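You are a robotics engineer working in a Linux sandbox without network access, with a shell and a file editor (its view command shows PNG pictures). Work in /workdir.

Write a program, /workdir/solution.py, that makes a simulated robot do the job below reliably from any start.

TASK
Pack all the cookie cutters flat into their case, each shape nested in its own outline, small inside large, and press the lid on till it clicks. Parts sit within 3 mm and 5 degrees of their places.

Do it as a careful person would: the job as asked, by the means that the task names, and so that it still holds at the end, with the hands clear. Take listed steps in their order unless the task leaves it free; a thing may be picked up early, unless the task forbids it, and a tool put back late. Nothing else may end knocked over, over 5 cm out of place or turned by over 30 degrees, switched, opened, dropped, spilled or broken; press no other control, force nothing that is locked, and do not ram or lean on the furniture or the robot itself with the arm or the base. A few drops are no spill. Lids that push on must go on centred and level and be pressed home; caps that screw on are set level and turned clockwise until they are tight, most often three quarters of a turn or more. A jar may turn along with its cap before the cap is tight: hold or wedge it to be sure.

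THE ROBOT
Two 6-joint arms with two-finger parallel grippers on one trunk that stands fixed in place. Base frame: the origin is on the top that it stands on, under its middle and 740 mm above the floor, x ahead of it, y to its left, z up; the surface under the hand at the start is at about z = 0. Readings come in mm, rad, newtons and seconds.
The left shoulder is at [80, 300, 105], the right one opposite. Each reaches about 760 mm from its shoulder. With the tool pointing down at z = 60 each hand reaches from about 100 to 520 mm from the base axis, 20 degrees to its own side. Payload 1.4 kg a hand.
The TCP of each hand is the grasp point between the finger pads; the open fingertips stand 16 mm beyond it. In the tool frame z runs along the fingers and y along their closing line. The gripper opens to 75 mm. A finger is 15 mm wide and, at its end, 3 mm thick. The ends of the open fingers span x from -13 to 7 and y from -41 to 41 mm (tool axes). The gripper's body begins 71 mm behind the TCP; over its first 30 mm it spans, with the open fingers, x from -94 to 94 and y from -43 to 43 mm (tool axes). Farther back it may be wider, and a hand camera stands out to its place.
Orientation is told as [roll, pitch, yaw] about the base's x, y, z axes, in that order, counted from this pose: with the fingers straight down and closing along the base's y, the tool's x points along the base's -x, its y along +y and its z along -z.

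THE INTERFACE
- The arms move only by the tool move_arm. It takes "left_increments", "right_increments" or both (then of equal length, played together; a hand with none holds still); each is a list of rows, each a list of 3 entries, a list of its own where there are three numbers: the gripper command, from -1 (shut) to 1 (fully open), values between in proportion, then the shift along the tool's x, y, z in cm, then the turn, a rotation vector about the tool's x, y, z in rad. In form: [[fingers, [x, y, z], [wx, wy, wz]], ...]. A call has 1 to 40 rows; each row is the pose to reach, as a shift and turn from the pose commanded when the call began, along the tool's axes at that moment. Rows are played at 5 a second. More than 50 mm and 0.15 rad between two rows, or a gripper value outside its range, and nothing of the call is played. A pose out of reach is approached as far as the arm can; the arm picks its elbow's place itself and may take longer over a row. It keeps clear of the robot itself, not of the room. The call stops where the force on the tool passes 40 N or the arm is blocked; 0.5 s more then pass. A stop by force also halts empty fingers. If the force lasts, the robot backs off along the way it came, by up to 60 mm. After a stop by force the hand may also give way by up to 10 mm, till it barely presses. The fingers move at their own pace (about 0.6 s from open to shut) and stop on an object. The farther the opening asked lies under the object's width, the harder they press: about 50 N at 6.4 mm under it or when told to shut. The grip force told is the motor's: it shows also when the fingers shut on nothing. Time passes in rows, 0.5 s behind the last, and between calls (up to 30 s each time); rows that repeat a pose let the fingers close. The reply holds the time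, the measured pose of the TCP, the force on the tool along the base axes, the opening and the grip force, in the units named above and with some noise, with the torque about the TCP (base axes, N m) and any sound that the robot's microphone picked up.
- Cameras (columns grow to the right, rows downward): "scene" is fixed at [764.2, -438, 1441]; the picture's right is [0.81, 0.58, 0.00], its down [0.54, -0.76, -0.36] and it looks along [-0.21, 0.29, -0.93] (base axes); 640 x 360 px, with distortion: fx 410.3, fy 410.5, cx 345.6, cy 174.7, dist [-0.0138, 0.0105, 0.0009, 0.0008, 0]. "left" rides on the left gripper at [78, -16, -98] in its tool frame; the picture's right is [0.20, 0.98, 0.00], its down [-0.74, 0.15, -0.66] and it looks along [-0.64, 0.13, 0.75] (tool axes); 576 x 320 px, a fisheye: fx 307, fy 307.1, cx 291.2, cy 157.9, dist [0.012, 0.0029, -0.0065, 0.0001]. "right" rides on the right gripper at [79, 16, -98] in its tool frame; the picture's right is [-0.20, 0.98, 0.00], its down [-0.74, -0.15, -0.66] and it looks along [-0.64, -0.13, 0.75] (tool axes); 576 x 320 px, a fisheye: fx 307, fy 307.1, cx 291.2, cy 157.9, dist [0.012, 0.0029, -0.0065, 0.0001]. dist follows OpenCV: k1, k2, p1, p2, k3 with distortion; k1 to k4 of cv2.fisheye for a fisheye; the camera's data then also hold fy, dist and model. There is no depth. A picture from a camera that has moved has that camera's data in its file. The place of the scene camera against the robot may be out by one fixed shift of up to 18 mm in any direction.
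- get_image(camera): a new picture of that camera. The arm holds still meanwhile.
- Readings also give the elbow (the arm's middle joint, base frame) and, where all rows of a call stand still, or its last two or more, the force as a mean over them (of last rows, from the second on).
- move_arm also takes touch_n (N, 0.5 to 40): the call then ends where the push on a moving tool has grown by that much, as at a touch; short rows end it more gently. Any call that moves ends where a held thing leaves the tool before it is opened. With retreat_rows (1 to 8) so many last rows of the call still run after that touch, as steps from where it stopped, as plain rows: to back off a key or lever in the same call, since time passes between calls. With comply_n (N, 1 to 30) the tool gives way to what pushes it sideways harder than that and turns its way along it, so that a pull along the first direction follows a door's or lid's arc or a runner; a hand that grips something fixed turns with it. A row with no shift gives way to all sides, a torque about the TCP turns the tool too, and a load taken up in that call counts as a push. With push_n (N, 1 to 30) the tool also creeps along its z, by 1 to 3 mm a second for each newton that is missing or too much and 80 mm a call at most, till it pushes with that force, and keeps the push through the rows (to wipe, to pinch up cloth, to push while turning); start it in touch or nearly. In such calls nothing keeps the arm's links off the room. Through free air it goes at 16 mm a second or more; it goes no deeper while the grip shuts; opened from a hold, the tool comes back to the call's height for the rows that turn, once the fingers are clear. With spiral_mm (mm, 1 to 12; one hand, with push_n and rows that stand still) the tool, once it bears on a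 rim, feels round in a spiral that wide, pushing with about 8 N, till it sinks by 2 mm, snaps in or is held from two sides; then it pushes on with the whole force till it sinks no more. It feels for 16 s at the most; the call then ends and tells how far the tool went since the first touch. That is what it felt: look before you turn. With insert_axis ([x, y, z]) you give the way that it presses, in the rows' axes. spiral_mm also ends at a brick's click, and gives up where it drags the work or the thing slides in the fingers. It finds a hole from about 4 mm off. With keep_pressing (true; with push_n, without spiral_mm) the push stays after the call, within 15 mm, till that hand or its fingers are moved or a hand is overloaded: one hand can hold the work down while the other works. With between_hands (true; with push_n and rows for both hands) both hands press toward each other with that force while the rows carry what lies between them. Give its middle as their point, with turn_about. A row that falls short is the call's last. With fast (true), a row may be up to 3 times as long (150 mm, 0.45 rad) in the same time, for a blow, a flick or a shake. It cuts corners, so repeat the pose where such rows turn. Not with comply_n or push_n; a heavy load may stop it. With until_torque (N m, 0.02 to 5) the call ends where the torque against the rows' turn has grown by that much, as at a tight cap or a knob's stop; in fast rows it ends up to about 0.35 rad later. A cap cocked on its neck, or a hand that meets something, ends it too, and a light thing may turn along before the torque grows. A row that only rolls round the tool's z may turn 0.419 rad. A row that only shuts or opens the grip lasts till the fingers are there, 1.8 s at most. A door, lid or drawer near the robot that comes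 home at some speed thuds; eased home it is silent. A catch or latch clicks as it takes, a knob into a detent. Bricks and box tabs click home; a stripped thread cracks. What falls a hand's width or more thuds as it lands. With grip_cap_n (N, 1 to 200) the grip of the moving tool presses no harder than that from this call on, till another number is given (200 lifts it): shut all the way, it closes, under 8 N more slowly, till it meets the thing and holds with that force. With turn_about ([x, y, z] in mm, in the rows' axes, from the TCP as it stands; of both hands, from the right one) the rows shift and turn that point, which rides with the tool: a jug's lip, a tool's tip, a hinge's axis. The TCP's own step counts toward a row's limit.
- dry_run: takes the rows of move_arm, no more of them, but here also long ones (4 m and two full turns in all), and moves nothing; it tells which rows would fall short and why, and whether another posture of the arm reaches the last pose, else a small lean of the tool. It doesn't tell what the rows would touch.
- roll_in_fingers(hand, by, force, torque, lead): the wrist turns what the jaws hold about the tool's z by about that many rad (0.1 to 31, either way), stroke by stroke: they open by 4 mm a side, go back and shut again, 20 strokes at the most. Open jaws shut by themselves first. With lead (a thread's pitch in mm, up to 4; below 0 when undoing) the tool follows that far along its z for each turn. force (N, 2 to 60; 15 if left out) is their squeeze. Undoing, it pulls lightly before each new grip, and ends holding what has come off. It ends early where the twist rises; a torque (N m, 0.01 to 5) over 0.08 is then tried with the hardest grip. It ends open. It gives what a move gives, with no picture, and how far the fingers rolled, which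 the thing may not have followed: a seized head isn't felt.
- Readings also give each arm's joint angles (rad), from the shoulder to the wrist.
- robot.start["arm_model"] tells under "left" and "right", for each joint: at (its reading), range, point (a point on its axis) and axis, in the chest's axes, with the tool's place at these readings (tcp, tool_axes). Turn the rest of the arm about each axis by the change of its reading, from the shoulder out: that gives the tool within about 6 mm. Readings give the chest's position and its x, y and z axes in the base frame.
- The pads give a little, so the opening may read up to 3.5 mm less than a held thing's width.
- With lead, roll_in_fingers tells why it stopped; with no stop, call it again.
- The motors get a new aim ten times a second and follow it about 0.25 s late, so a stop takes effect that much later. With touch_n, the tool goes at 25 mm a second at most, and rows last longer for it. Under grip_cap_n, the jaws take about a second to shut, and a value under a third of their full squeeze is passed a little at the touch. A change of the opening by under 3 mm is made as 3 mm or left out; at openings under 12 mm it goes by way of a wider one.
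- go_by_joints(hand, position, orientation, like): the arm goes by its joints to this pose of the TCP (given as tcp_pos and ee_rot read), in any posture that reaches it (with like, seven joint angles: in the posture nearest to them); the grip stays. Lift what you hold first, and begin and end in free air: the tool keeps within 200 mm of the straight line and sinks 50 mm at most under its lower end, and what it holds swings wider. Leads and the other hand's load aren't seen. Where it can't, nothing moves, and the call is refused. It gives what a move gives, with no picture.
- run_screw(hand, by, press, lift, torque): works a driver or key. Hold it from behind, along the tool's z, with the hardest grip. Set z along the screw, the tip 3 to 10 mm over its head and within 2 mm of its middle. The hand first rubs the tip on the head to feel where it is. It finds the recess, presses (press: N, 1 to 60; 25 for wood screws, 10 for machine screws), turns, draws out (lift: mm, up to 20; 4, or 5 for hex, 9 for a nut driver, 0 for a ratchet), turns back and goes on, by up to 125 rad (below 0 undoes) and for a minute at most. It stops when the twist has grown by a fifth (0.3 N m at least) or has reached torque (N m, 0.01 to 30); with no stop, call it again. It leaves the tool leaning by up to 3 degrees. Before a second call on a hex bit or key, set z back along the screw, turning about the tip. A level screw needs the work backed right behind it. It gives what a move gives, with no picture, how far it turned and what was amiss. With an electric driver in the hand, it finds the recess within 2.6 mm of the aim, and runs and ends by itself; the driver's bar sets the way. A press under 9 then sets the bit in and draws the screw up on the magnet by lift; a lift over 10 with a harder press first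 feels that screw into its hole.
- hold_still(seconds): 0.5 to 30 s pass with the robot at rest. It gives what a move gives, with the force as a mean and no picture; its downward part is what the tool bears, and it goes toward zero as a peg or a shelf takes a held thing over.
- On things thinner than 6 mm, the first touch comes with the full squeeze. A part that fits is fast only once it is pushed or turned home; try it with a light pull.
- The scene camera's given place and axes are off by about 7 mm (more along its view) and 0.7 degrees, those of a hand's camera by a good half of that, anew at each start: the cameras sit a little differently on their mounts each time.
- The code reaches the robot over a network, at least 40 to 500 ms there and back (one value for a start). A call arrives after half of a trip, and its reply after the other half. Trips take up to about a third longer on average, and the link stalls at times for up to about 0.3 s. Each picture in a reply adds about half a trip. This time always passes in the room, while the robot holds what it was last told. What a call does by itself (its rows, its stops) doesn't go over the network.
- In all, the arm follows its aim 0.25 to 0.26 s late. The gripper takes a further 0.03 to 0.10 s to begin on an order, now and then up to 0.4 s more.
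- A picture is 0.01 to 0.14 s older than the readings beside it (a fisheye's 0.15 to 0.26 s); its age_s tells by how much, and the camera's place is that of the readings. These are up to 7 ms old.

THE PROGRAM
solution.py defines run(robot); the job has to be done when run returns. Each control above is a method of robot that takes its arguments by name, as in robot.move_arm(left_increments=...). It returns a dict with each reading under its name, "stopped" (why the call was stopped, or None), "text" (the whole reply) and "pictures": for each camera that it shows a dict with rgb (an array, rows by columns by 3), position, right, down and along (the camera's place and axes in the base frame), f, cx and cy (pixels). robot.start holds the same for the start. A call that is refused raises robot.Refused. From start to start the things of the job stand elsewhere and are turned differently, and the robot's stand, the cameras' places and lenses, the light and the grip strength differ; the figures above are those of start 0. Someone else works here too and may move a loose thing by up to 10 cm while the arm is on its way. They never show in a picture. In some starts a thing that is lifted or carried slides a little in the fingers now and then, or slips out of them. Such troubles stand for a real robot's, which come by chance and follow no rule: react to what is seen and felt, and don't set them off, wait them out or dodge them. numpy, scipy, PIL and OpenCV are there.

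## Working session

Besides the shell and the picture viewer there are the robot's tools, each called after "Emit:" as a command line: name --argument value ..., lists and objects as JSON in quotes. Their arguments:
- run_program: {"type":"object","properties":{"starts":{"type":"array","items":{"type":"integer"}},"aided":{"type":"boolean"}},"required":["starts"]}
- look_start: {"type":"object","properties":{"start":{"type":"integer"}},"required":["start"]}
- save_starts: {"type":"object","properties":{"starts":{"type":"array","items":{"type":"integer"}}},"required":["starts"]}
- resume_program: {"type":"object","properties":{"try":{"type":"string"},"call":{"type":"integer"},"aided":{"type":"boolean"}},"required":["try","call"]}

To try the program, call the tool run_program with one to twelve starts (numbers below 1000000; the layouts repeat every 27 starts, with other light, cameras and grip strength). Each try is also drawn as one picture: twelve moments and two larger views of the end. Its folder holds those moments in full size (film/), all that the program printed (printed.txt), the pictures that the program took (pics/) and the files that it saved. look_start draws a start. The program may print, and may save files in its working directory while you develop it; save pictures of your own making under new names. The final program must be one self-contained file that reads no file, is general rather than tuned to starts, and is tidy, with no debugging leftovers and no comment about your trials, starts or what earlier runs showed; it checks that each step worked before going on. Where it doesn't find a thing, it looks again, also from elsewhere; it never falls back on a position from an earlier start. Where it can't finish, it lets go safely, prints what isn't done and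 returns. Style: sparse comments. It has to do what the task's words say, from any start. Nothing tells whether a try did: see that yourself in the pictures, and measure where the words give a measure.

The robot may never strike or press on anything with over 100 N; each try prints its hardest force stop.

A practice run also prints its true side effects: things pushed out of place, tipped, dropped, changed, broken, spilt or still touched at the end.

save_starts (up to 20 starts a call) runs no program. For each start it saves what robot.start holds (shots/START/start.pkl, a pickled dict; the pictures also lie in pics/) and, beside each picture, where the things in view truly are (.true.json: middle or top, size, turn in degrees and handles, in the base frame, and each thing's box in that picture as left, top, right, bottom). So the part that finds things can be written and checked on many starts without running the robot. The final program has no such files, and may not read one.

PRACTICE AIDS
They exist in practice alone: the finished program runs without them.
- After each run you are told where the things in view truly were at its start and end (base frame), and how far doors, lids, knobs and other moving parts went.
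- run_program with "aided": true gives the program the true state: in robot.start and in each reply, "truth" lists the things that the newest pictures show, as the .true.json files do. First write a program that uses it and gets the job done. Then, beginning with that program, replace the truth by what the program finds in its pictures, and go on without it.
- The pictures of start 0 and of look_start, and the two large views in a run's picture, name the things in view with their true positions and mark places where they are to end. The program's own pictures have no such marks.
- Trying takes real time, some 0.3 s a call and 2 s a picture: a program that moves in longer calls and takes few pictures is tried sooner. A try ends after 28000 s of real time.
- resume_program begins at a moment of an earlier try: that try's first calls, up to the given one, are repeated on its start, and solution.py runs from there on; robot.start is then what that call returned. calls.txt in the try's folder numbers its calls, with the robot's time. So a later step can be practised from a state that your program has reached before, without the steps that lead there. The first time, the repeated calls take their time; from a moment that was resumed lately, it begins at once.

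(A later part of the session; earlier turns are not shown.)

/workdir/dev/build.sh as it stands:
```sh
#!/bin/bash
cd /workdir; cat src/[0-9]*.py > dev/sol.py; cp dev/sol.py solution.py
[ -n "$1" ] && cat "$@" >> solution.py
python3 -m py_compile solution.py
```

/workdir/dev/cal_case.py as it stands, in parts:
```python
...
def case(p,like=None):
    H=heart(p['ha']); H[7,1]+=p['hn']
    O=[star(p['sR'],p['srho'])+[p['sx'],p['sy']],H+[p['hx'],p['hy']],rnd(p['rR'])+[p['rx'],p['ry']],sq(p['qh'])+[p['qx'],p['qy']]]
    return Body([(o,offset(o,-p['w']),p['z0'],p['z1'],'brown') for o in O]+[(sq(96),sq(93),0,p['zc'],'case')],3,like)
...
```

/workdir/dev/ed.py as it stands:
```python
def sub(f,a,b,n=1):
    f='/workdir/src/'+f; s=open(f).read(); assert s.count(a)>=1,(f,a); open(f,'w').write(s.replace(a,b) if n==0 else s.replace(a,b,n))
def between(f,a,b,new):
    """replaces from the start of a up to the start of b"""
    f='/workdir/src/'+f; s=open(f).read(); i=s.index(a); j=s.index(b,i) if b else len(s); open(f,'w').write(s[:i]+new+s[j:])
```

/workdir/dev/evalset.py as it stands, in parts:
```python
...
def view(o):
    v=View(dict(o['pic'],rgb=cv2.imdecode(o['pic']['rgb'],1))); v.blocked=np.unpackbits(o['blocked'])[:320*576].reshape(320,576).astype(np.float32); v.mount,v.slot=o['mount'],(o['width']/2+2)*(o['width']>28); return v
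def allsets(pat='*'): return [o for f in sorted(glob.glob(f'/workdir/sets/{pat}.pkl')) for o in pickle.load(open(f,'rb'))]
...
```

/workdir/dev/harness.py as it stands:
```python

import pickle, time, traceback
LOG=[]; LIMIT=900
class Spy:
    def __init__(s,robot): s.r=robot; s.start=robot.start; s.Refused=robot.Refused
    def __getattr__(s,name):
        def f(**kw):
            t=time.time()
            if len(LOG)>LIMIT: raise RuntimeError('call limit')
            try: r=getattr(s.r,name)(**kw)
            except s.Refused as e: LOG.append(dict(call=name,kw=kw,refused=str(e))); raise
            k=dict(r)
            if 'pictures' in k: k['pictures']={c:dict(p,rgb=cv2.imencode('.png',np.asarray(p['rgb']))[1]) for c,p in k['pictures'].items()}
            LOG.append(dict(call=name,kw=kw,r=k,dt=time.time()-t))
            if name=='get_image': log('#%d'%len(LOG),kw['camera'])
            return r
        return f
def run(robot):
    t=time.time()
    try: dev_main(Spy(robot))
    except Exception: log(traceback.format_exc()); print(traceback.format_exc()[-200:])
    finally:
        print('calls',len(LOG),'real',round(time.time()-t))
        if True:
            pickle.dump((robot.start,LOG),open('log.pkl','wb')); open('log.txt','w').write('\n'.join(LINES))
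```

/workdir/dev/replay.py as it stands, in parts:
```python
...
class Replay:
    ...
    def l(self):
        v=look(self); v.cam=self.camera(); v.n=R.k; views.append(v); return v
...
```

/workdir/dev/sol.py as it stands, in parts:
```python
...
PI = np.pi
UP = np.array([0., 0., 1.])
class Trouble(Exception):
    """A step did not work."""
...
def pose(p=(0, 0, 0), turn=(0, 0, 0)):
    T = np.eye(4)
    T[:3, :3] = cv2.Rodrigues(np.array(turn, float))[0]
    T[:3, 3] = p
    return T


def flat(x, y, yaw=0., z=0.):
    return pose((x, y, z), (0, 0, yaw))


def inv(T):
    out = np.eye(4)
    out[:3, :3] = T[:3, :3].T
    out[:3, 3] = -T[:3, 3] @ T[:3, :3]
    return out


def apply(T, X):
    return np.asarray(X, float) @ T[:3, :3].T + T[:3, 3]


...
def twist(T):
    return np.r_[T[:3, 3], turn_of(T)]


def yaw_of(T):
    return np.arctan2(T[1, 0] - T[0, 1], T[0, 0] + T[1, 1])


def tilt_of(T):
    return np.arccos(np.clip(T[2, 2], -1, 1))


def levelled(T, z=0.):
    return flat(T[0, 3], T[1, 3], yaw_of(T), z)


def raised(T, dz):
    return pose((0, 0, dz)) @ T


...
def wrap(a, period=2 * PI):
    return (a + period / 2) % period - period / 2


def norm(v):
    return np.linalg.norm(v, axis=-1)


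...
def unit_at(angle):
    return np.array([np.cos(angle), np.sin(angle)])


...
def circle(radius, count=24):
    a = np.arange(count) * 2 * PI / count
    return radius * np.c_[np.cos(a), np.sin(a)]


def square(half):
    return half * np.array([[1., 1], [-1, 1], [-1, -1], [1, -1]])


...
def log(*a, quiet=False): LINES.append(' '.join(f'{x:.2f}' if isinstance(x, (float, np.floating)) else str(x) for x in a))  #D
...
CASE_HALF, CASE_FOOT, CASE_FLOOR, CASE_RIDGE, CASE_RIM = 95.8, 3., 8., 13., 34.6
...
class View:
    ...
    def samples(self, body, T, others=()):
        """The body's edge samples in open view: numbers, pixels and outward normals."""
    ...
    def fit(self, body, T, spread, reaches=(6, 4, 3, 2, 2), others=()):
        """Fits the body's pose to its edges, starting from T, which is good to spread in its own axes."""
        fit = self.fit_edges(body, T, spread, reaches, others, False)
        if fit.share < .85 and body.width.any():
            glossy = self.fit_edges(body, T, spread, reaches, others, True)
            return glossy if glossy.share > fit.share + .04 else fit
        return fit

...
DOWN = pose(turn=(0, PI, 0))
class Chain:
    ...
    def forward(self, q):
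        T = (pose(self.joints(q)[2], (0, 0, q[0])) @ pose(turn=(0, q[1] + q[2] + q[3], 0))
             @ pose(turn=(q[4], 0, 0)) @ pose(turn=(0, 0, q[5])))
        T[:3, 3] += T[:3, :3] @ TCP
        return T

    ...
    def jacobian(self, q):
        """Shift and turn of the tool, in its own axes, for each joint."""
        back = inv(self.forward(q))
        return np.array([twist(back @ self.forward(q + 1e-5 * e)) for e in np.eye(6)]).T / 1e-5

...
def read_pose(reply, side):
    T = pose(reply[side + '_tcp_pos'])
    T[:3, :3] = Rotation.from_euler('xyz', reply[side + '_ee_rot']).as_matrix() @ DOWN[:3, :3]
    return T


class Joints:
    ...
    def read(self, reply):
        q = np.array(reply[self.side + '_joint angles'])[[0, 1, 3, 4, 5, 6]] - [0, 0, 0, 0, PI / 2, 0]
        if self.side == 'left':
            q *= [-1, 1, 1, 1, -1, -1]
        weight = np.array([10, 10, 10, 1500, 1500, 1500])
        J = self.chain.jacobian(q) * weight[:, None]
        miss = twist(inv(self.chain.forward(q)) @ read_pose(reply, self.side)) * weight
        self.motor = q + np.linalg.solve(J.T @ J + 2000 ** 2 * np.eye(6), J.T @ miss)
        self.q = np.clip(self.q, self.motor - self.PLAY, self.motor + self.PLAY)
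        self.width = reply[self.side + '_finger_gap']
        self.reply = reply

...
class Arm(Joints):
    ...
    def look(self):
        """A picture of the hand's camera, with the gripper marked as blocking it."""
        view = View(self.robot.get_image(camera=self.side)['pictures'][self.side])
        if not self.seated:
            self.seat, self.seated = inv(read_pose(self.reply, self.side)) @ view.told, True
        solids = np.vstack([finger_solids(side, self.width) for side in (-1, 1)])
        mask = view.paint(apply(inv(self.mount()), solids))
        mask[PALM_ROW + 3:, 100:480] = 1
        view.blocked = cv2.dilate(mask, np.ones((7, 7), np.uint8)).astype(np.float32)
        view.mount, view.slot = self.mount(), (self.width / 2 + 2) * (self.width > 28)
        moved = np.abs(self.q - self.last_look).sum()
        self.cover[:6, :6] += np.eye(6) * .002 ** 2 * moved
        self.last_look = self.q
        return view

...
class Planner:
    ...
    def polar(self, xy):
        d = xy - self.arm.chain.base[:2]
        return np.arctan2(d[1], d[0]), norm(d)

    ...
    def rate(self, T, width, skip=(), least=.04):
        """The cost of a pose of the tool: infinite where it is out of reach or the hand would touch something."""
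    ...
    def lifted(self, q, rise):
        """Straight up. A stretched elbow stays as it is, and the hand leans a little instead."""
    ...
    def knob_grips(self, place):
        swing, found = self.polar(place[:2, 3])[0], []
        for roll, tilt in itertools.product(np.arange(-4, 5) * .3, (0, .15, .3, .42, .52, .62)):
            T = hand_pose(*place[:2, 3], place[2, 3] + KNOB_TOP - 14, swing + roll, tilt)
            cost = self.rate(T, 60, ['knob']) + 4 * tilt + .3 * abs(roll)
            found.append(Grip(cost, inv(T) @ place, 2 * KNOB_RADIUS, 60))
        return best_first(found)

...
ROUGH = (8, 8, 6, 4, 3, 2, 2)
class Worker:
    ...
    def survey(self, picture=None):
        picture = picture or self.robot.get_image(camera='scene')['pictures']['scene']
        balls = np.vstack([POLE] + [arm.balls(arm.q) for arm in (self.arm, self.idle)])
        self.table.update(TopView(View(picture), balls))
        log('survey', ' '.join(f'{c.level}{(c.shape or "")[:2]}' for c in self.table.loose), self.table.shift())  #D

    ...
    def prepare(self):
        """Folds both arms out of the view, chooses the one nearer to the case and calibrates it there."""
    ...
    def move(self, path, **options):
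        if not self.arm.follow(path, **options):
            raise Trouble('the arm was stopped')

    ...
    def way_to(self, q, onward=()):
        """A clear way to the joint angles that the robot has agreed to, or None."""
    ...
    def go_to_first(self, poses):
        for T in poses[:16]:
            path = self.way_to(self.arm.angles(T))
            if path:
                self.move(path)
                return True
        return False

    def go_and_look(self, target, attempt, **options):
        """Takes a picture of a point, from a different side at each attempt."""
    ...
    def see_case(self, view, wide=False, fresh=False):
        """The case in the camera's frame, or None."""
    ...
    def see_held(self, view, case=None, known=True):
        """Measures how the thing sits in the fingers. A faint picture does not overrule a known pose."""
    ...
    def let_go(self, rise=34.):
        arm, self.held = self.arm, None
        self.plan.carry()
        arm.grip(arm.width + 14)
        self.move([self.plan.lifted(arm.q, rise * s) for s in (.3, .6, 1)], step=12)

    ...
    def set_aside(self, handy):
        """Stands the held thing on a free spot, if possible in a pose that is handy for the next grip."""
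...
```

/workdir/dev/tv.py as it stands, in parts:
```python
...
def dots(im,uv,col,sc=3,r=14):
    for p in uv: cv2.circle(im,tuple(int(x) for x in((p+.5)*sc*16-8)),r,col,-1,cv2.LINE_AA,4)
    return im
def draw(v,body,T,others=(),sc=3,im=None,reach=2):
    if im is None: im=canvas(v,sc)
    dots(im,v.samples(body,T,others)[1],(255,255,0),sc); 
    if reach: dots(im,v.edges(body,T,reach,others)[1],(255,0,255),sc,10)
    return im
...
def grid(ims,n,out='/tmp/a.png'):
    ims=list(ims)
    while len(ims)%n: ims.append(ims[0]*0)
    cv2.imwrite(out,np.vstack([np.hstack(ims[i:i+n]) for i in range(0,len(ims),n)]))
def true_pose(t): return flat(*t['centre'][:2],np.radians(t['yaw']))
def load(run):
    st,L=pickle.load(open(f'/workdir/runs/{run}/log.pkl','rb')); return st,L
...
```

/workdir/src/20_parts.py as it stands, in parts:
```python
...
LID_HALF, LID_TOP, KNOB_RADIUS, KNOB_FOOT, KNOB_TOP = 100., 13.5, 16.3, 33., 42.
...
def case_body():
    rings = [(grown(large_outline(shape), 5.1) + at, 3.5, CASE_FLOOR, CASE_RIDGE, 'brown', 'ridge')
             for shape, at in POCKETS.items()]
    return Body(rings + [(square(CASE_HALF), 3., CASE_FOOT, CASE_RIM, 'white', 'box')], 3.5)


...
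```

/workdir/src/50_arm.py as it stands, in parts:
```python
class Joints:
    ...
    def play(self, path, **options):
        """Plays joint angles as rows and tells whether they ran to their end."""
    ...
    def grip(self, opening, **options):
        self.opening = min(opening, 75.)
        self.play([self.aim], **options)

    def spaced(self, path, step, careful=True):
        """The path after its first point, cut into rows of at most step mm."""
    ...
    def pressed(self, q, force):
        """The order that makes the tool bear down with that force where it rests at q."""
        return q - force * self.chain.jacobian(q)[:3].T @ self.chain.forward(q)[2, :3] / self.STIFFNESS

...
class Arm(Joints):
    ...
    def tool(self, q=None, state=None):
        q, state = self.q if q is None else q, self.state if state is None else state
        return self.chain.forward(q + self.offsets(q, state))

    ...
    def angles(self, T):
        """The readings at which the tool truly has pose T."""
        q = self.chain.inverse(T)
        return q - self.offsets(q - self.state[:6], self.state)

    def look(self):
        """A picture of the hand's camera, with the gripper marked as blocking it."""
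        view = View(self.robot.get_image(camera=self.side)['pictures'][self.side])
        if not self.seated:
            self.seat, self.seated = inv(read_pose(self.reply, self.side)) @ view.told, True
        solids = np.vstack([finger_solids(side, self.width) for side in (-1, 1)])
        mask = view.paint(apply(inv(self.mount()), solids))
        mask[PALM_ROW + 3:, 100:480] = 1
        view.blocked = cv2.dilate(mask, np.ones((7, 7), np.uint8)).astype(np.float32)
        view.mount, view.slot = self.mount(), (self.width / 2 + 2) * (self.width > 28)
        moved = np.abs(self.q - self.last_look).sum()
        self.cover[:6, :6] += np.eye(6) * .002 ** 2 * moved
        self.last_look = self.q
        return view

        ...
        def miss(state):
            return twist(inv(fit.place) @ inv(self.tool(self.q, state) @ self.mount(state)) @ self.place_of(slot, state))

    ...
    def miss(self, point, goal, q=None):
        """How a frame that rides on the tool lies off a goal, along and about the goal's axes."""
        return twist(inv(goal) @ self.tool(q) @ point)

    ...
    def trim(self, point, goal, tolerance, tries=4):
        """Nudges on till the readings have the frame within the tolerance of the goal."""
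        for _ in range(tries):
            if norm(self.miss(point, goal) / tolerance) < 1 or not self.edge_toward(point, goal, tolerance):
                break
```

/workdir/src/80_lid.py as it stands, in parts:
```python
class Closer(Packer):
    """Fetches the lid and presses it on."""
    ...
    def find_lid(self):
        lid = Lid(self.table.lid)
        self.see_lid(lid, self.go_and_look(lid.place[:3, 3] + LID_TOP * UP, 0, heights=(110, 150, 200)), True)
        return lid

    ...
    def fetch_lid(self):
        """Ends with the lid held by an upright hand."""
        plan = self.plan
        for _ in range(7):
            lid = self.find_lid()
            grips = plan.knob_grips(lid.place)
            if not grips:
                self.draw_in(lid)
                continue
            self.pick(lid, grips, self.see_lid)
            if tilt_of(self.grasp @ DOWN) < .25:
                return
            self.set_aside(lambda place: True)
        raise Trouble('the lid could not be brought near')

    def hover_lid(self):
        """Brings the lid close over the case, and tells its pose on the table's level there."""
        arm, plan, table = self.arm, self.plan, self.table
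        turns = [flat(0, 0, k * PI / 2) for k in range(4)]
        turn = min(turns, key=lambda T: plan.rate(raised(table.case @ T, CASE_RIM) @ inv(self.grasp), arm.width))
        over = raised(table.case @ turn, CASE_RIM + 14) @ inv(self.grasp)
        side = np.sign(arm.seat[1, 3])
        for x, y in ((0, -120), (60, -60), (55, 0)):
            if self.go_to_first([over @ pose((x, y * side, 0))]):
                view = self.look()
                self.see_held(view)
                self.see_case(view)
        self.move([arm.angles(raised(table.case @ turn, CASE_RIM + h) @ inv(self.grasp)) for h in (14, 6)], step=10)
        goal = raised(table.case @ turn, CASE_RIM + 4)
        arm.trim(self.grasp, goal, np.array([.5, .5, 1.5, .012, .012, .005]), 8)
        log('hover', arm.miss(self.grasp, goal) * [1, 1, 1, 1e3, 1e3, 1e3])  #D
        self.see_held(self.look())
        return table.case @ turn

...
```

```bash
cd /workdir/dev && cat > calls.py <<'E'
from replay import *
import sys,re
run,a,b=sys.argv[1],int(sys.argv[2]),int(sys.argv[3]); pat=sys.argv[4] if len(sys.argv)>4 else 'lid'
R=Replay(run)
for n in range(a,min(b,len(R.L))+1):
    e=R.L[n-1]; r=e.get('r',{}); side='left' if any(k.startswith('left') for k in e['kw']) or e['kw'].get('hand')=='left' else 'right'
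    tr=[(t['name'][-4:],t['centre'],t['yaw'],t.get('tilt')) for t in r.get('truth',[]) if re.search(pat,t['name'])]
    if e['call'] in('get_image','dry_run'): print(n,e['call'],e['kw'].get('camera','')); continue
    extra=[l for l in r['text'].split('\n') if not re.match(r'(time_s|left_|right_|chest|\w+ joints allow)',l) and l.strip()]
    print(n,r[side+'_tcp_pos'],r[side+'_ee_rot'],'F',r[side+'_force'],r[side+'_finger_gap'],re.sub(r"[\[\]()',]|\.0\b",'',str(tr)),*extra)
E
python3 calls.py 014_start0 22 29 lid; python3 calls.py 014_start8 21 26 lid; python3 calls.py 014_start1 64 73 'lid|case$'; python3 calls.py 014_start8 85 93 'lid|case$'
```

```text
22 dry_run 
23 [707.7, -90.5, 16.0] [-0.832, -0.012, 1.843] F [-8.0, -3.6, 0.4] 0.0  lid 805 -118 21 120 0
24 [707.5, -92.0, 12.2] [-0.84, -0.018, 1.842] F [0.8, -0.1, 7.4] 0.0  lid 805 -118 21 120 0
25 [607.9, 2.5, 4.6] [-0.827, 0.026, 1.99] F [7.4, -0.4, 1.8] 0.0  lid 803 -116 21 120 0
26 [611.2, 0.3, 48.8] [-0.832, 0.03, 1.981] F [0.1, -0.1, -3.0] 0.0  lid 803 -116 21 120 0
27 get_image scene
28 dry_run 
29 [533.1, -208.1, 148.8] [-0.04, -0.437, 0.263] F [-1.0, -0.9, -2.3] 75.0  lid 862 -126 21 120 0
21 get_image right
22 dry_run 
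23 [585.3, -67.4, 28.3] [-0.394, -0.028, 1.936] F [-8.3, -4.8, -1.6] 0.0  lid 681 -60 21 -38 0
24 [584.0, -68.3, 24.9] [-0.387, -0.033, 1.931] F [-0.2, -0.6, 9.3] 0.0  lid 681 -60 21 -38 0
25 [503.1, -61.1, 25.5] [-0.422, -0.014, 2.011] F [6.2, 2.0, 4.6] 0.0  lid 636 -59 21 -40 0
26 [505.7, -61.8, 69.9] [-0.422, -0.007, 2.007] F [0.0, -1.1, -1.9] 0.0  lid 636 -59 21 -40 0
64 [320.8, -298.4, 77.2] [-0.084, -0.012, -1.035] F [0.2, 0.7, -1.6] 31.2  lid 325 -302 64 92 1 case 320 -300 18 -90 0
65 [320.8, -297.9, 77.2] [-0.084, -0.011, -1.035] F [-0.1, 0.2, -1.1] 31.2  lid 325 -301 64 92 1 case 320 -300 18 -90 0
66 get_image right
67 [322.6, -298.2, 67.1] [-0.106, 0.005, -1.035] F [2.7, -0.6, -0.5] 31.2  lid 327 -302 53 91 2 case 320 -300 18 -90 0
68 get_image right
69 [322.3, -298.0, 61.4] [-0.004, 0.044, -1.043] F [3.6, 2.6, 8.2] 31.6  lid 327 -301 52 91 2 case 320 -300 18 -90 0 the right tool went since the first touch: [0.5, 1.1, -3.3]
70 get_image right
71 [317.4, -304.6, 56.8] [-0.037, 0.019, -1.045] F [2.5, 2.3, 4.3] 45.6  lid 326 -301 52 91 2 case 320 -300 18 -90 0
72 [307.5, -315.9, 97.7] [-0.124, -0.016, -1.032] F [0.6, -0.3, -2.8] 45.2  lid 319 -300 49 90 0 case 320 -300 18 -90 0
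73 get_image right
85 [371.6, -195.4, 73.7] [-0.012, -0.002, -0.991] F [0.5, -0.3, -0.6] 31.0  lid 374 -198 60 -42 1 case 368 -198 18 -45 0
86 get_image right
87 [372.4, -195.6, 68.4] [-0.021, 0.002, -0.993] F [-0.6, 0.8, 1.0] 31.4  lid 374 -198 55 -42 2 case 368 -198 18 -45 0
88 get_image right
89 [372.5, -194.2, 65.3] [-0.038, -0.012, -0.99] F [-5.5, -3.3, 5.1] 31.0  lid 374 -197 54 -43 3 case 368 -198 18 -45 0 the right tool went since the first touch: [0.5, 0.3, -2.6]
90 get_image right
91 [371.4, -192.3, 59.7] [-0.056, -0.007, -0.986] F [-0.5, -1.2, 4.4] 45.1  lid 374 -197 54 -43 3 case 368 -198 18 -45 0
92 [371.7, -189.1, 102.5] [-0.079, 0.002, -0.984] F [-2.1, -1.6, -2.6] 45.1  lid 374 -197 54 -43 3 case 368 -198 18 -45 0
93 get_image right
```

View /workdir/runs/014_start1/film.png

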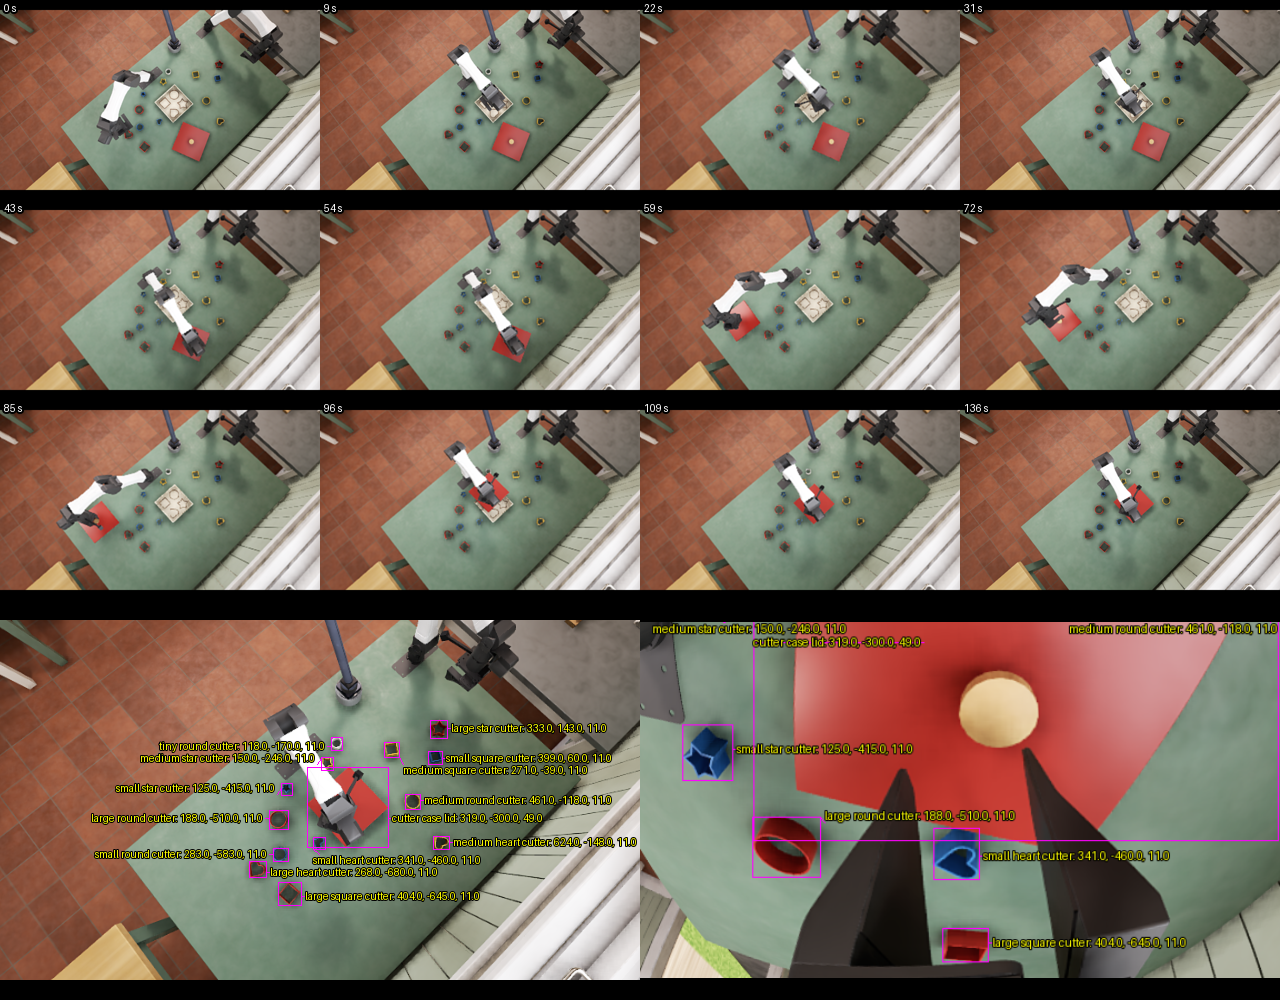

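```bash
cd /workdir/dev && python3 - <<'E'
from ed import *
between('20_parts.py',"@functools.lru_cache(None)\ndef lid_body","@functools.lru_cache(None)\ndef cutter_body",'''class LidBody(Body):
    def hides(self, eye, X, beyond):
        t = (LID_TOP - eye[2]) / (X[:, 2] - eye[2])
        hit = eye + t[:, None] * (X - eye)
        return super().hides(eye, X, beyond) | (t > 0) & (t < min(beyond, .99)) & (np.abs(hit[:, :2]).max(1) < LID_HALF)


@functools.lru_cache(None)
def lid_body():
    return LidBody([(square(LID_HALF), LID_HALF - 1, 0., LID_TOP, 'red', 'box'),
                    (circle(KNOB_RADIUS, 16), KNOB_RADIUS - 1, KNOB_TOP - .5, KNOB_TOP, 'wood', 'box')], 3.5)


''')
E
./build.sh; python3 mkset.py 014_start1 014_start8 2>&1 | tail -2; python3 - <<'E'
from evalset import *
ims=[]
for o in allsets('014*'):
    if o['held'] and o['held'][0]=='lid':
        v=view(o); f=v.fit(lid_body(),o['held'][2],(4,4,4,.08,.08,.1),ROUGH); H=[(lid_body(),f.place)]
        st=inv(o['cam'])@o['tcase']
        if norm((o['cam']@f.place-o['tcase'])[:2,3])>200 or len(v.samples(case_body(),st,H)[0])<20: continue
        c=v.fit(case_body(),st,(15,15,15,.08,.08,.1),ROUGH,H)
        tl,tc=o['truth']['cutter case lid'],o['truth']['cookie cutter case']
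        E=true_pose(tc)@inv(c.place)@f.place
        print(o['run'],o['n'],f'{f.share:.2f} {c.share:.2f}',c.count,'ekf',twist(inv(st)@c.place)*[1,1,1,1e3,1e3,1e3],'err',apply(E,(0,0,21))-tl['centre'],f"{np.degrees(wrap(yaw_of(E)-np.radians(tl['yaw']),PI/2)):.1f} tilt {np.degrees(tilt_of(E)):.1f}",tl['tilt'])
        im=draw(v,lid_body(),f.place,sc=1); ims.append(dots(im,v.samples(case_body(),c.place,H)[1],(0,255,0),1))
grid(ims,3)
E
```

```text
014_start1 53 0.86 0.88 96 ekf [ -2.33  -4.09  -1.72  21.47  21.09 -11.78] err [1.35 2.34 0.6 ] -1.3 tilt 1.4 2
014_start1 56 0.90 0.95 83 ekf [ -0.32  -6.86   2.93 -41.34  29.77  -0.79] err [  0.52   3.9  -11.33] -1.9 tilt 2.6 1
014_start1 59 0.91 0.00 0 ekf [0. 0. 0. 0. 0. 0.] err [-3.95  1.75 -3.33] -2.0 tilt 0.5 1
014_start1 70 0.48 0.24 26 ekf [  3.08   0.15   4.34   2.56   2.49 -20.11] err [ -4.31  -0.33 -14.89] -0.9 tilt 1.1 2
014_start8 72 0.91 0.74 105 ekf [ -7.23  -4.88   4.89  23.22  37.18 -21.56] err [ 1.03  4.34 -6.32] -0.7 tilt 2.0 1
014_start8 75 0.93 1.00 90 ekf [ -2.55  -4.36   0.54   4.95   1.75 -46.89] err [-0.68  0.01 -2.41] -0.4 tilt 0.8 1
014_start8 78 0.92 1.00 32 ekf [ -0.04  -2.    -0.7   -5.34  13.6  -59.04] err [-5.9   1.02 -1.54] 1.0 tilt 0.6 1
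```

View /tmp/a.png

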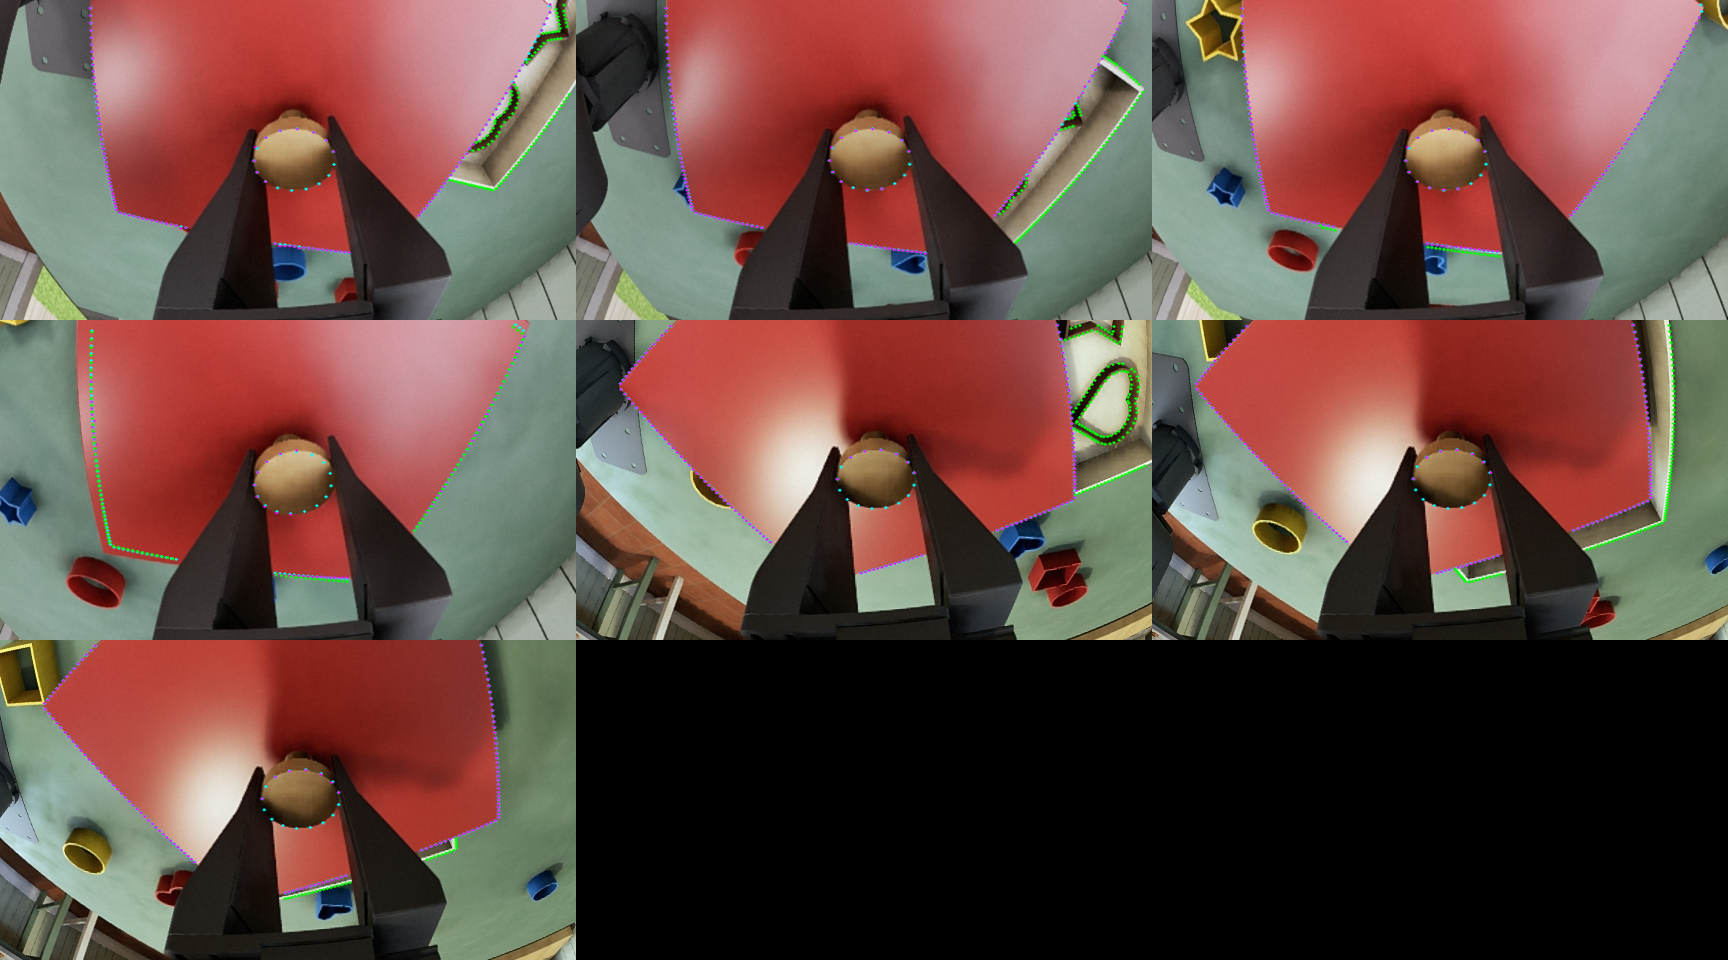

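```bash
cd /workdir/dev && python3 - <<'E'
from ed import *
sub('80_lid.py',"""            if tilt_of(self.grasp @ DOWN) < .25:
                return
            self.set_aside(lambda place: True)
""","""            if tilt_of(self.grasp @ DOWN) < .36:
                return
            self.set_aside(lambda place: any(tilt_of(grip.open @ DOWN) < .2 for grip in plan.knob_grips(place)[:1]))
""")
between('80_lid.py',"    def hover_lid",None,'''    def sight_case(self, seat):
        """The held lid hides the case, so this looks at it from either side."""
        arm, plan = self.arm, self.plan
        arm.loosen()
        over, seen = raised(seat, 16) @ inv(self.grasp), 0
        for side in (1, -1):
            shifts = [np.r_[distance * unit_at(side * angle), 0] for distance in (190, 160, 220) for angle in (1.4, 1.1, 1.7, .7)]
            poses = [pose(levelled(over @ DOWN)[:3, :3] @ (shift * [-1, 1, 1])) @ over for shift in shifts]
            if self.go_to_first([T for T in poses if plan.rate(T, arm.width) < 4]):
                view = self.look()
                self.see_held(view)
                seen += self.see_case(view) is not None
        if not seen:
            raise Trouble('the case is not where it was')

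    def seat_lid(self, corner):
        """Hooks a lowered corner of the lid over the case, draws it against the walls and levels the lid."""
        arm, plan, table = self.arm, self.plan, self.table
        turns = [flat(0, 0, k * PI / 2, CASE_RIM) for k in range(4)]
        turn = min(turns, key=lambda T: plan.rate(table.case @ T @ inv(self.grasp), arm.width))
        self.sight_case(table.case @ turn)
        seat, way = table.case @ turn, np.r_[unit_at(PI / 4 + corner * PI / 2), 0]

        def lid_at(out, height, lean):
            return seat @ pose(out * way + height * UP, lean * np.cross(UP, way))

        if not self.go_to_first([lid_at(9, 20, .06) @ inv(self.grasp)]):
            raise Trouble('there is no clear way to the case')
        self.see_held(self.look())
        self.move([arm.angles(lid_at(9, 6, .06) @ inv(self.grasp))], step=8)
        tolerance = np.array([1.2, 1.2, 1, .012, .012, .006])
        for goal in (lid_at(9, 1.5, .06), lid_at(2, 1.5, .06)):
            arm.trim(self.grasp, goal, tolerance)
            log('seat', arm.miss(self.grasp, goal) * [1, 1, 1, 1e3, 1e3, 1e3])  #D
        for goal in (lid_at(-4, 1, .06), lid_at(-4, -3, .03), lid_at(-2, -8, 0)):
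            self.move([arm.angles(goal @ inv(self.grasp))], step=4, free=False)
            log('seat', arm.miss(self.grasp, seat) * [1, 1, 1, 1e3, 1e3, 1e3])  #D
        return seat

    def press_lid(self, seat):
        arm = self.arm
        rest = arm.angles(raised(seat, -8) @ inv(self.grasp))
        for turn in (0, .03, -.03, 0):
            arm.play(arm.spaced([arm.aim, arm.pressed(rest + [0, 0, 0, 0, 0, turn], 5)], 6, False) + [arm.pressed(rest + [0, 0, 0, 0, 0, turn], 5)])
            log('wiggle', arm.miss(self.grasp, seat) * [1, 1, 1, 1e3, 1e3, 1e3])  #D
        rest = arm.q
        for force in (12, 18, 24, 30, 36):
            done = arm.play(arm.spaced([arm.aim, arm.pressed(rest, force)], 8, False) + [arm.pressed(rest, force)] * 2)
            log('press', force, arm.miss(self.grasp, seat) * [1, 1, 1, 1e3, 1e3, 1e3])  #D
            if not done or 'click' in arm.reply['text']:
                break
        arm.play(arm.spaced([arm.aim, arm.q], 12, False))

    def close(self):
        self.fetch_lid()
        self.press_lid(self.seat_lid(0))
        self.look()
        self.let_go(50)
        self.look()


''')
sub('50_arm.py',"    def look(self):\n","""    def loosen(self):
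        \"\"\"Allows for a change of the joints' offsets, as under a new load.\"\"\"
        self.cover[:6, :6] += np.diag([.002, .008, .008, .012, .008, .008]) ** 2

    def look(self):
""")
E
cat > m3.py <<'E'
LIMIT=170
def dev_main(robot):
    P=Closer(robot); P.prepare(); arm,plan=P.arm,P.plan
    if plan.polar(P.table.lid[:2,3])[1]<600:
        for k in range(3):
            try: return P.close()
            except Trouble as t: log('TROUBLE',t); P.survey(); P.go_and_look(P.table.case[:3,3],0); P.survey()
        return
    def truth(): return np.array([t['centre'][:2]+[t['yaw']] for t in arm.reply['truth'] if 'lid' in t['name']][0])
    lid=P.find_lid()
    for tilt,roll,op,F in((.3,0,0,6),(.3,0,0,12),(.5,0,0,10),(.5,0,30,10),(.4,-1.5,0,12),(.8,-1.5,0,12),(.8,-1.5,0,20),(1.1,-1.5,0,12),(.7,-.7,0,12),(.7,1.5,0,12),(.15,0,0,10),(.15,-1.5,0,10)):
        sw,r=plan.polar(lid.place[:2,3]); base=arm.chain.base[:2]
        def at(rr): return flat(*base+rr*unit_at(sw),sw,LID_TOP+1+2*tilt)@pose(turn=(0,-tilt,0))@DOWN@flat(0,0,roll,-16)
        A,B=at(r-70),at(r-90)
        if plan.rate(A,op,['lid'])==np.inf: log('skip',tilt,roll); continue
        a,b=arm.angles(A),arm.angles(B); arm.opening=op
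        P.move(P.way_to(plan.lifted(a,30))+[plan.lifted(a,15),a],step=30)
        P.move([arm.pressed(a,F)],step=14,free=False); t0=truth(); p0=arm.tool()[:3,3]; f0=arm.reply[arm.side+'_force']
        pull=lambda q:q-.7*F*arm.chain.jacobian(q)[:3].T@(arm.chain.forward(q)[:3,:3].T@np.r_[unit_at(sw),0])/arm.STIFFNESS
        P.move([pull(arm.pressed(b,F))],step=10,free=False); t1=truth(); p1=arm.tool()[:3,3]; f1=arm.reply[arm.side+'_force']
        P.move([2*arm.pressed(a,F)-pull(arm.pressed(a,F))],step=10,free=False); t2=truth(); p2=arm.tool()[:3,3]
        log('DRAG',tilt,roll,op,F,'in: hand',p1-p0,'lid',t1-t0,'out: hand',p2-p1,'lid',t2-t1,f0,f1)
        P.move([arm.q,plan.lifted(arm.q,45)],step=18,free=False)
        lid.place=pose(np.r_[(truth()-t0)[:2],0])@lid.place; P.table.lid=lid.place
E
./build.sh dev/harness.py dev/m3.py
```

```text
(no output)
```

Emit:
run_program --starts '[1,28,24,14,41]' --aided true

```text
start 1: the program ran to its end; ended at 137 s after 81 calls; force stops 0; side effects: none; picture: runs/015_start1/film.png
truly, at the start (base frame, mm): large star cutter middle [333.0, 143.0, 11.0], turned -175.0 degrees; medium star cutter middle [150.0, -246.0, 11.0], turned 8.0 degrees; small star cutter middle [125.0, -415.0, 11.0], turned -58.0 degrees; large heart cutter middle [268.0, -680.0, 11.0], turned 15.0 degrees; medium heart cutter middle [624.0, -148.0, 11.0], turned -97.0 degrees; small heart cutter middle [341.0, -460.0, 11.0], turned -67.0 degrees; large round cutter middle [188.0, -510.0, 11.0], turned -88.0 degrees; medium round cutter middle [461.0, -118.0, 11.0], turned -171.0 degrees; small round cutter middle [283.0, -583.0, 11.0], turned 151.0 degrees; tiny round cutter middle [118.0, -170.0, 11.0], turned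 55.0 degrees; large square cutter middle [404.0, -645.0, 11.0], turned 8.0 degrees; medium square cutter middle [271.0, -39.0, 11.0], turned 57.0 degrees; small square cutter middle [399.0, 60.0, 11.0], turned 58.0 degrees; cutter case lid middle [590.0, -389.0, 21.0], turned 24.0 degrees; cookie cutter case middle [320.0, -300.0, 18.0], turned -90.0 degrees
truly, at the end (base frame, mm): large star cutter middle [333.0, 143.0, 11.0], turned -175.0 degrees; medium star cutter middle [150.0, -246.0, 11.0], turned 8.0 degrees; small star cutter middle [125.0, -415.0, 11.0], turned -58.0 degrees; large heart cutter middle [268.0, -680.0, 11.0], turned 15.0 degrees; medium heart cutter middle [624.0, -148.0, 11.0], turned -97.0 degrees; small heart cutter middle [341.0, -460.0, 11.0], turned -67.0 degrees; large round cutter middle [188.0, -510.0, 11.0], turned -88.0 degrees; medium round cutter middle [461.0, -118.0, 11.0], turned -171.0 degrees; small round cutter middle [283.0, -583.0, 11.0], turned 151.0 degrees; tiny round cutter middle [118.0, -170.0, 11.0], turned 55.0 degrees; large square cutter middle [404.0, -645.0, 11.0], turned 8.0 degrees; medium square cutter middle [271.0, -39.0, 11.0], turned 57.0 degrees; small square cutter middle [399.0, 60.0, 11.0], turned 58.0 degrees; cutter case lid middle [320.0, -300.0, 48.0], turned 90.0 degrees
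calls 81 real 158

start 28: the program ran to its end; ended at 141 s after 84 calls; force stops 0; side effects: none; picture: runs/015_start28/film.png
truly, at the start (base frame, mm): large star cutter middle [333.0, 143.0, 11.0], turned -175.0 degrees; medium star cutter middle [150.0, -246.0, 11.0], turned 8.0 degrees; small star cutter middle [125.0, -415.0, 11.0], turned -58.0 degrees; large heart cutter middle [268.0, -680.0, 11.0], turned 15.0 degrees; medium heart cutter middle [624.0, -148.0, 11.0], turned -97.0 degrees; small heart cutter middle [341.0, -460.0, 11.0], turned -67.0 degrees; large round cutter middle [188.0, -510.0, 11.0], turned -88.0 degrees; medium round cutter middle [461.0, -118.0, 11.0], turned -171.0 degrees; small round cutter middle [283.0, -583.0, 11.0], turned 151.0 degrees; tiny round cutter middle [118.0, -170.0, 11.0], turned 55.0 degrees; large square cutter middle [404.0, -645.0, 11.0], turned 8.0 degrees; medium square cutter middle [271.0, -39.0, 11.0], turned 57.0 degrees; small square cutter middle [399.0, 60.0, 11.0], turned 58.0 degrees; cutter case lid middle [590.0, -389.0, 21.0], turned 24.0 degrees; cookie cutter case middle [320.0, -300.0, 18.0], turned -90.0 degrees
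truly, at the end (base frame, mm): large star cutter middle [333.0, 143.0, 11.0], turned -175.0 degrees; medium star cutter middle [150.0, -246.0, 11.0], turned 8.0 degrees; small star cutter middle [125.0, -415.0, 11.0], turned -58.0 degrees; large heart cutter middle [268.0, -680.0, 11.0], turned 15.0 degrees; medium heart cutter middle [624.0, -148.0, 11.0], turned -97.0 degrees; small heart cutter middle [341.0, -460.0, 11.0], turned -67.0 degrees; large round cutter middle [188.0, -510.0, 11.0], turned -88.0 degrees; medium round cutter middle [461.0, -118.0, 11.0], turned -171.0 degrees; small round cutter middle [283.0, -583.0, 11.0], turned 151.0 degrees; tiny round cutter middle [118.0, -170.0, 11.0], turned 55.0 degrees; large square cutter middle [404.0, -645.0, 11.0], turned 8.0 degrees; medium square cutter middle [271.0, -39.0, 11.0], turned 57.0 degrees; small square cutter middle [399.0, 60.0, 11.0], turned 58.0 degrees; cutter case lid middle [320.0, -300.0, 48.0], turned -90.0 degrees
calls 84 real 158

start 24: the program ran to its end; ended at 114 s after 33 calls; force stops 0; side effects: cc lid is still touched; picture: runs/015_start24/film.png
truly, at the start (base frame, mm): large star cutter middle [621.0, -307.0, 11.0], turned -180.0 degrees; medium star cutter middle [135.0, -499.0, 11.0], turned 20.0 degrees; small star cutter middle [235.0, -124.0, 11.0], turned 144.0 degrees; large heart cutter middle [426.0, -193.0, 11.0], turned -104.0 degrees; medium heart cutter middle [525.0, -469.0, 11.0], turned 101.0 degrees; small heart cutter middle [344.0, 29.0, 11.0], turned -8.0 degrees; large round cutter middle [152.0, -48.0, 11.0], turned -153.0 degrees; medium round cutter middle [449.0, -357.0, 11.0], turned -75.0 degrees; small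 round cutter middle [33.0, -461.0, 11.0], turned -99.0 degrees; tiny round cutter middle [443.0, -564.0, 11.0], turned -22.0 degrees; large square cutter middle [332.0, -78.0, 11.0], turned -125.0 degrees; medium square cutter middle [419.0, -650.0, 11.0], turned 94.0 degrees; small square cutter middle [428.0, -482.0, 11.0], turned -41.0 degrees; cutter case lid middle [-115.0, -159.0, 21.0], turned 165.0 degrees; cookie cutter case middle [269.0, -297.0, 18.0], turned 135.0 degrees
truly, at the end (base frame, mm): large star cutter middle [621.0, -307.0, 11.0], turned -180.0 degrees; medium star cutter middle [135.0, -499.0, 11.0], turned 20.0 degrees; small star cutter middle [235.0, -124.0, 11.0], turned 144.0 degrees; large heart cutter middle [426.0, -193.0, 11.0], turned -104.0 degrees; medium heart cutter middle [525.0, -469.0, 11.0], turned 101.0 degrees; small heart cutter middle [344.0, 29.0, 11.0], turned -8.0 degrees; large round cutter middle [152.0, -48.0, 11.0], turned -153.0 degrees; medium round cutter middle [449.0, -357.0, 11.0], turned -75.0 degrees; tiny round cutter middle [443.0, -564.0, 11.0], turned -22.0 degrees; large square cutter middle [332.0, -78.0, 11.0], turned -125.0 degrees; medium square cutter middle [419.0, -650.0, 11.0], turned 94.0 degrees; small square cutter middle [428.0, -482.0, 11.0], turned -41.0 degrees; cutter case lid middle [-119.0, -157.0, 74.0], turned 165.0 degrees; cookie cutter case middle [269.0, -297.0, 18.0], turned 135.0 degrees
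lid(lid, self.go_and_look(lid.place[:3, 3] + LID_TOP * UP, 0, heights=(110, 150, 200)), True)
                                       ~~~~~~~~~^^^^^^^
TypeError: 'NoneType' object is not subscriptable

calls 33 real 453

start 14: the program ran to its end; ended at 77 s after 37 calls; force stops 0; side effects: cc lid is still touched; picture: runs/015_start14/film.png
truly, at the start (base frame, mm): large star cutter middle [23.0, -130.0, 11.0], turned 24.0 degrees; medium star cutter middle [253.0, 25.0, 11.0], turned -2.0 degrees; small star cutter middle [125.0, -120.0, 11.0], turned 118.0 degrees; large heart cutter middle [422.0, -499.0, 11.0], turned -161.0 degrees; medium heart cutter middle [424.0, 93.0, 11.0], turned -132.0 degrees; small heart cutter middle [426.0, -311.0, 11.0], turned 41.0 degrees; large round cutter middle [261.0, -302.0, 11.0], turned -58.0 degrees; medium round cutter middle [219.0, -223.0, 11.0], turned -126.0 degrees; small round cutter middle [609.0, 64.0, 11.0], turned 50.0 degrees; tiny round cutter middle [168.0, -21.0, 11.0], turned 29.0 degrees; large square cutter middle [485.0, -20.0, 11.0], turned -44.0 degrees; medium square cutter middle [159.0, 207.0, 11.0], turned -133.0 degrees; small square cutter middle [105.0, 73.0, 11.0], turned -147.0 degrees; cutter case lid middle [685.0, -235.0, 21.0], turned -131.0 degrees; cookie cutter case middle [368.0, -127.0, 18.0], turned -45.0 degrees
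truly, at the end (base frame, mm): large star cutter middle [23.0, -130.0, 11.0], turned 24.0 degrees; medium star cutter middle [253.0, 25.0, 11.0], turned -2.0 degrees; small star cutter middle [125.0, -120.0, 11.0], turned 118.0 degrees; large heart cutter middle [422.0, -499.0, 11.0], turned -161.0 degrees; medium heart cutter middle [424.0, 93.0, 11.0], turned -132.0 degrees; large round cutter middle [261.0, -302.0, 11.0], turned -58.0 degrees; medium round cutter middle [219.0, -223.0, 11.0], turned -126.0 degrees; small round cutter middle [609.0, 64.0, 11.0], turned 50.0 degrees; tiny round cutter middle [168.0, -21.0, 11.0], turned 29.0 degrees; large square cutter middle [485.0, -20.0, 11.0], turned -44.0 degrees; medium square cutter middle [159.0, 207.0, 11.0], turned -133.0 degrees; small square cutter middle [105.0, 73.0, 11.0], turned -147.0 degrees; cutter case lid middle [702.0, -234.0, 21.0], turned -131.0 degrees; cookie cutter case middle [368.0, -127.0, 18.0], turned -45.0 degrees
ly[arm.side+'_force']
    ~~~~~~^^^^^^^^^^^^^^^^^^^^^^^^^^^^^^^^^^^^^^^^^^^^^
  File "solution.py", line 1312, in move
    raise Trouble('the arm was stopped')
<run_path>.Trouble: the arm was stopped

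calls 37 real 80

start 41: the program ran to its end; ended at 89 s after 40 calls; force stops 0; side effects: cc lid is still touched; picture: runs/015_start41/film.png
truly, at the start (base frame, mm): large star cutter middle [23.0, -130.0, 11.0], turned 24.0 degrees; medium star cutter middle [253.0, 25.0, 11.0], turned -2.0 degrees; small star cutter middle [125.0, -120.0, 11.0], turned 118.0 degrees; large heart cutter middle [422.0, -499.0, 11.0], turned -161.0 degrees; medium heart cutter middle [424.0, 93.0, 11.0], turned -132.0 degrees; small heart cutter middle [426.0, -311.0, 11.0], turned 41.0 degrees; large round cutter middle [261.0, -302.0, 11.0], turned -58.0 degrees; medium round cutter middle [219.0, -223.0, 11.0], turned -126.0 degrees; small round cutter middle [609.0, 64.0, 11.0], turned 50.0 degrees; tiny round cutter middle [168.0, -21.0, 11.0], turned 29.0 degrees; large square cutter middle [485.0, -20.0, 11.0], turned -44.0 degrees; medium square cutter middle [159.0, 207.0, 11.0], turned -133.0 degrees; small square cutter middle [105.0, 73.0, 11.0], turned -147.0 degrees; cutter case lid middle [685.0, -235.0, 21.0], turned -131.0 degrees; cookie cutter case middle [368.0, -127.0, 18.0], turned -45.0 degrees
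truly, at the end (base frame, mm): large star cutter middle [23.0, -130.0, 11.0], turned 24.0 degrees; medium star cutter middle [253.0, 25.0, 11.0], turned -2.0 degrees; small star cutter middle [125.0, -120.0, 11.0], turned 118.0 degrees; large heart cutter middle [422.0, -499.0, 11.0], turned -161.0 degrees; medium heart cutter middle [424.0, 93.0, 11.0], turned -132.0 degrees; medium round cutter middle [219.0, -223.0, 11.0], turned -126.0 degrees; small round cutter middle [609.0, 64.0, 11.0], turned 50.0 degrees; tiny round cutter middle [168.0, -21.0, 11.0], turned 29.0 degrees; large square cutter middle [485.0, -20.0, 11.0], turned -44.0 degrees; medium square cutter middle [159.0, 207.0, 11.0], turned -133.0 degrees; small square cutter middle [105.0, 73.0, 11.0], turned -147.0 degrees; cutter case lid middle [698.0, -234.0, 21.0], turned -131.0 degrees; cookie cutter case middle [368.0, -127.0, 18.0], turned -45.0 degrees
ly[arm.side+'_force']
    ~~~~~~^^^^^^^^^^^^^^^^^^^^^^^^^^^^^^^^^^^^^^^^^^^^^
  File "solution.py", line 1312, in move
    raise Trouble('the arm was stopped')
<run_path>.Trouble: the arm was stopped

calls 40 real 98
```

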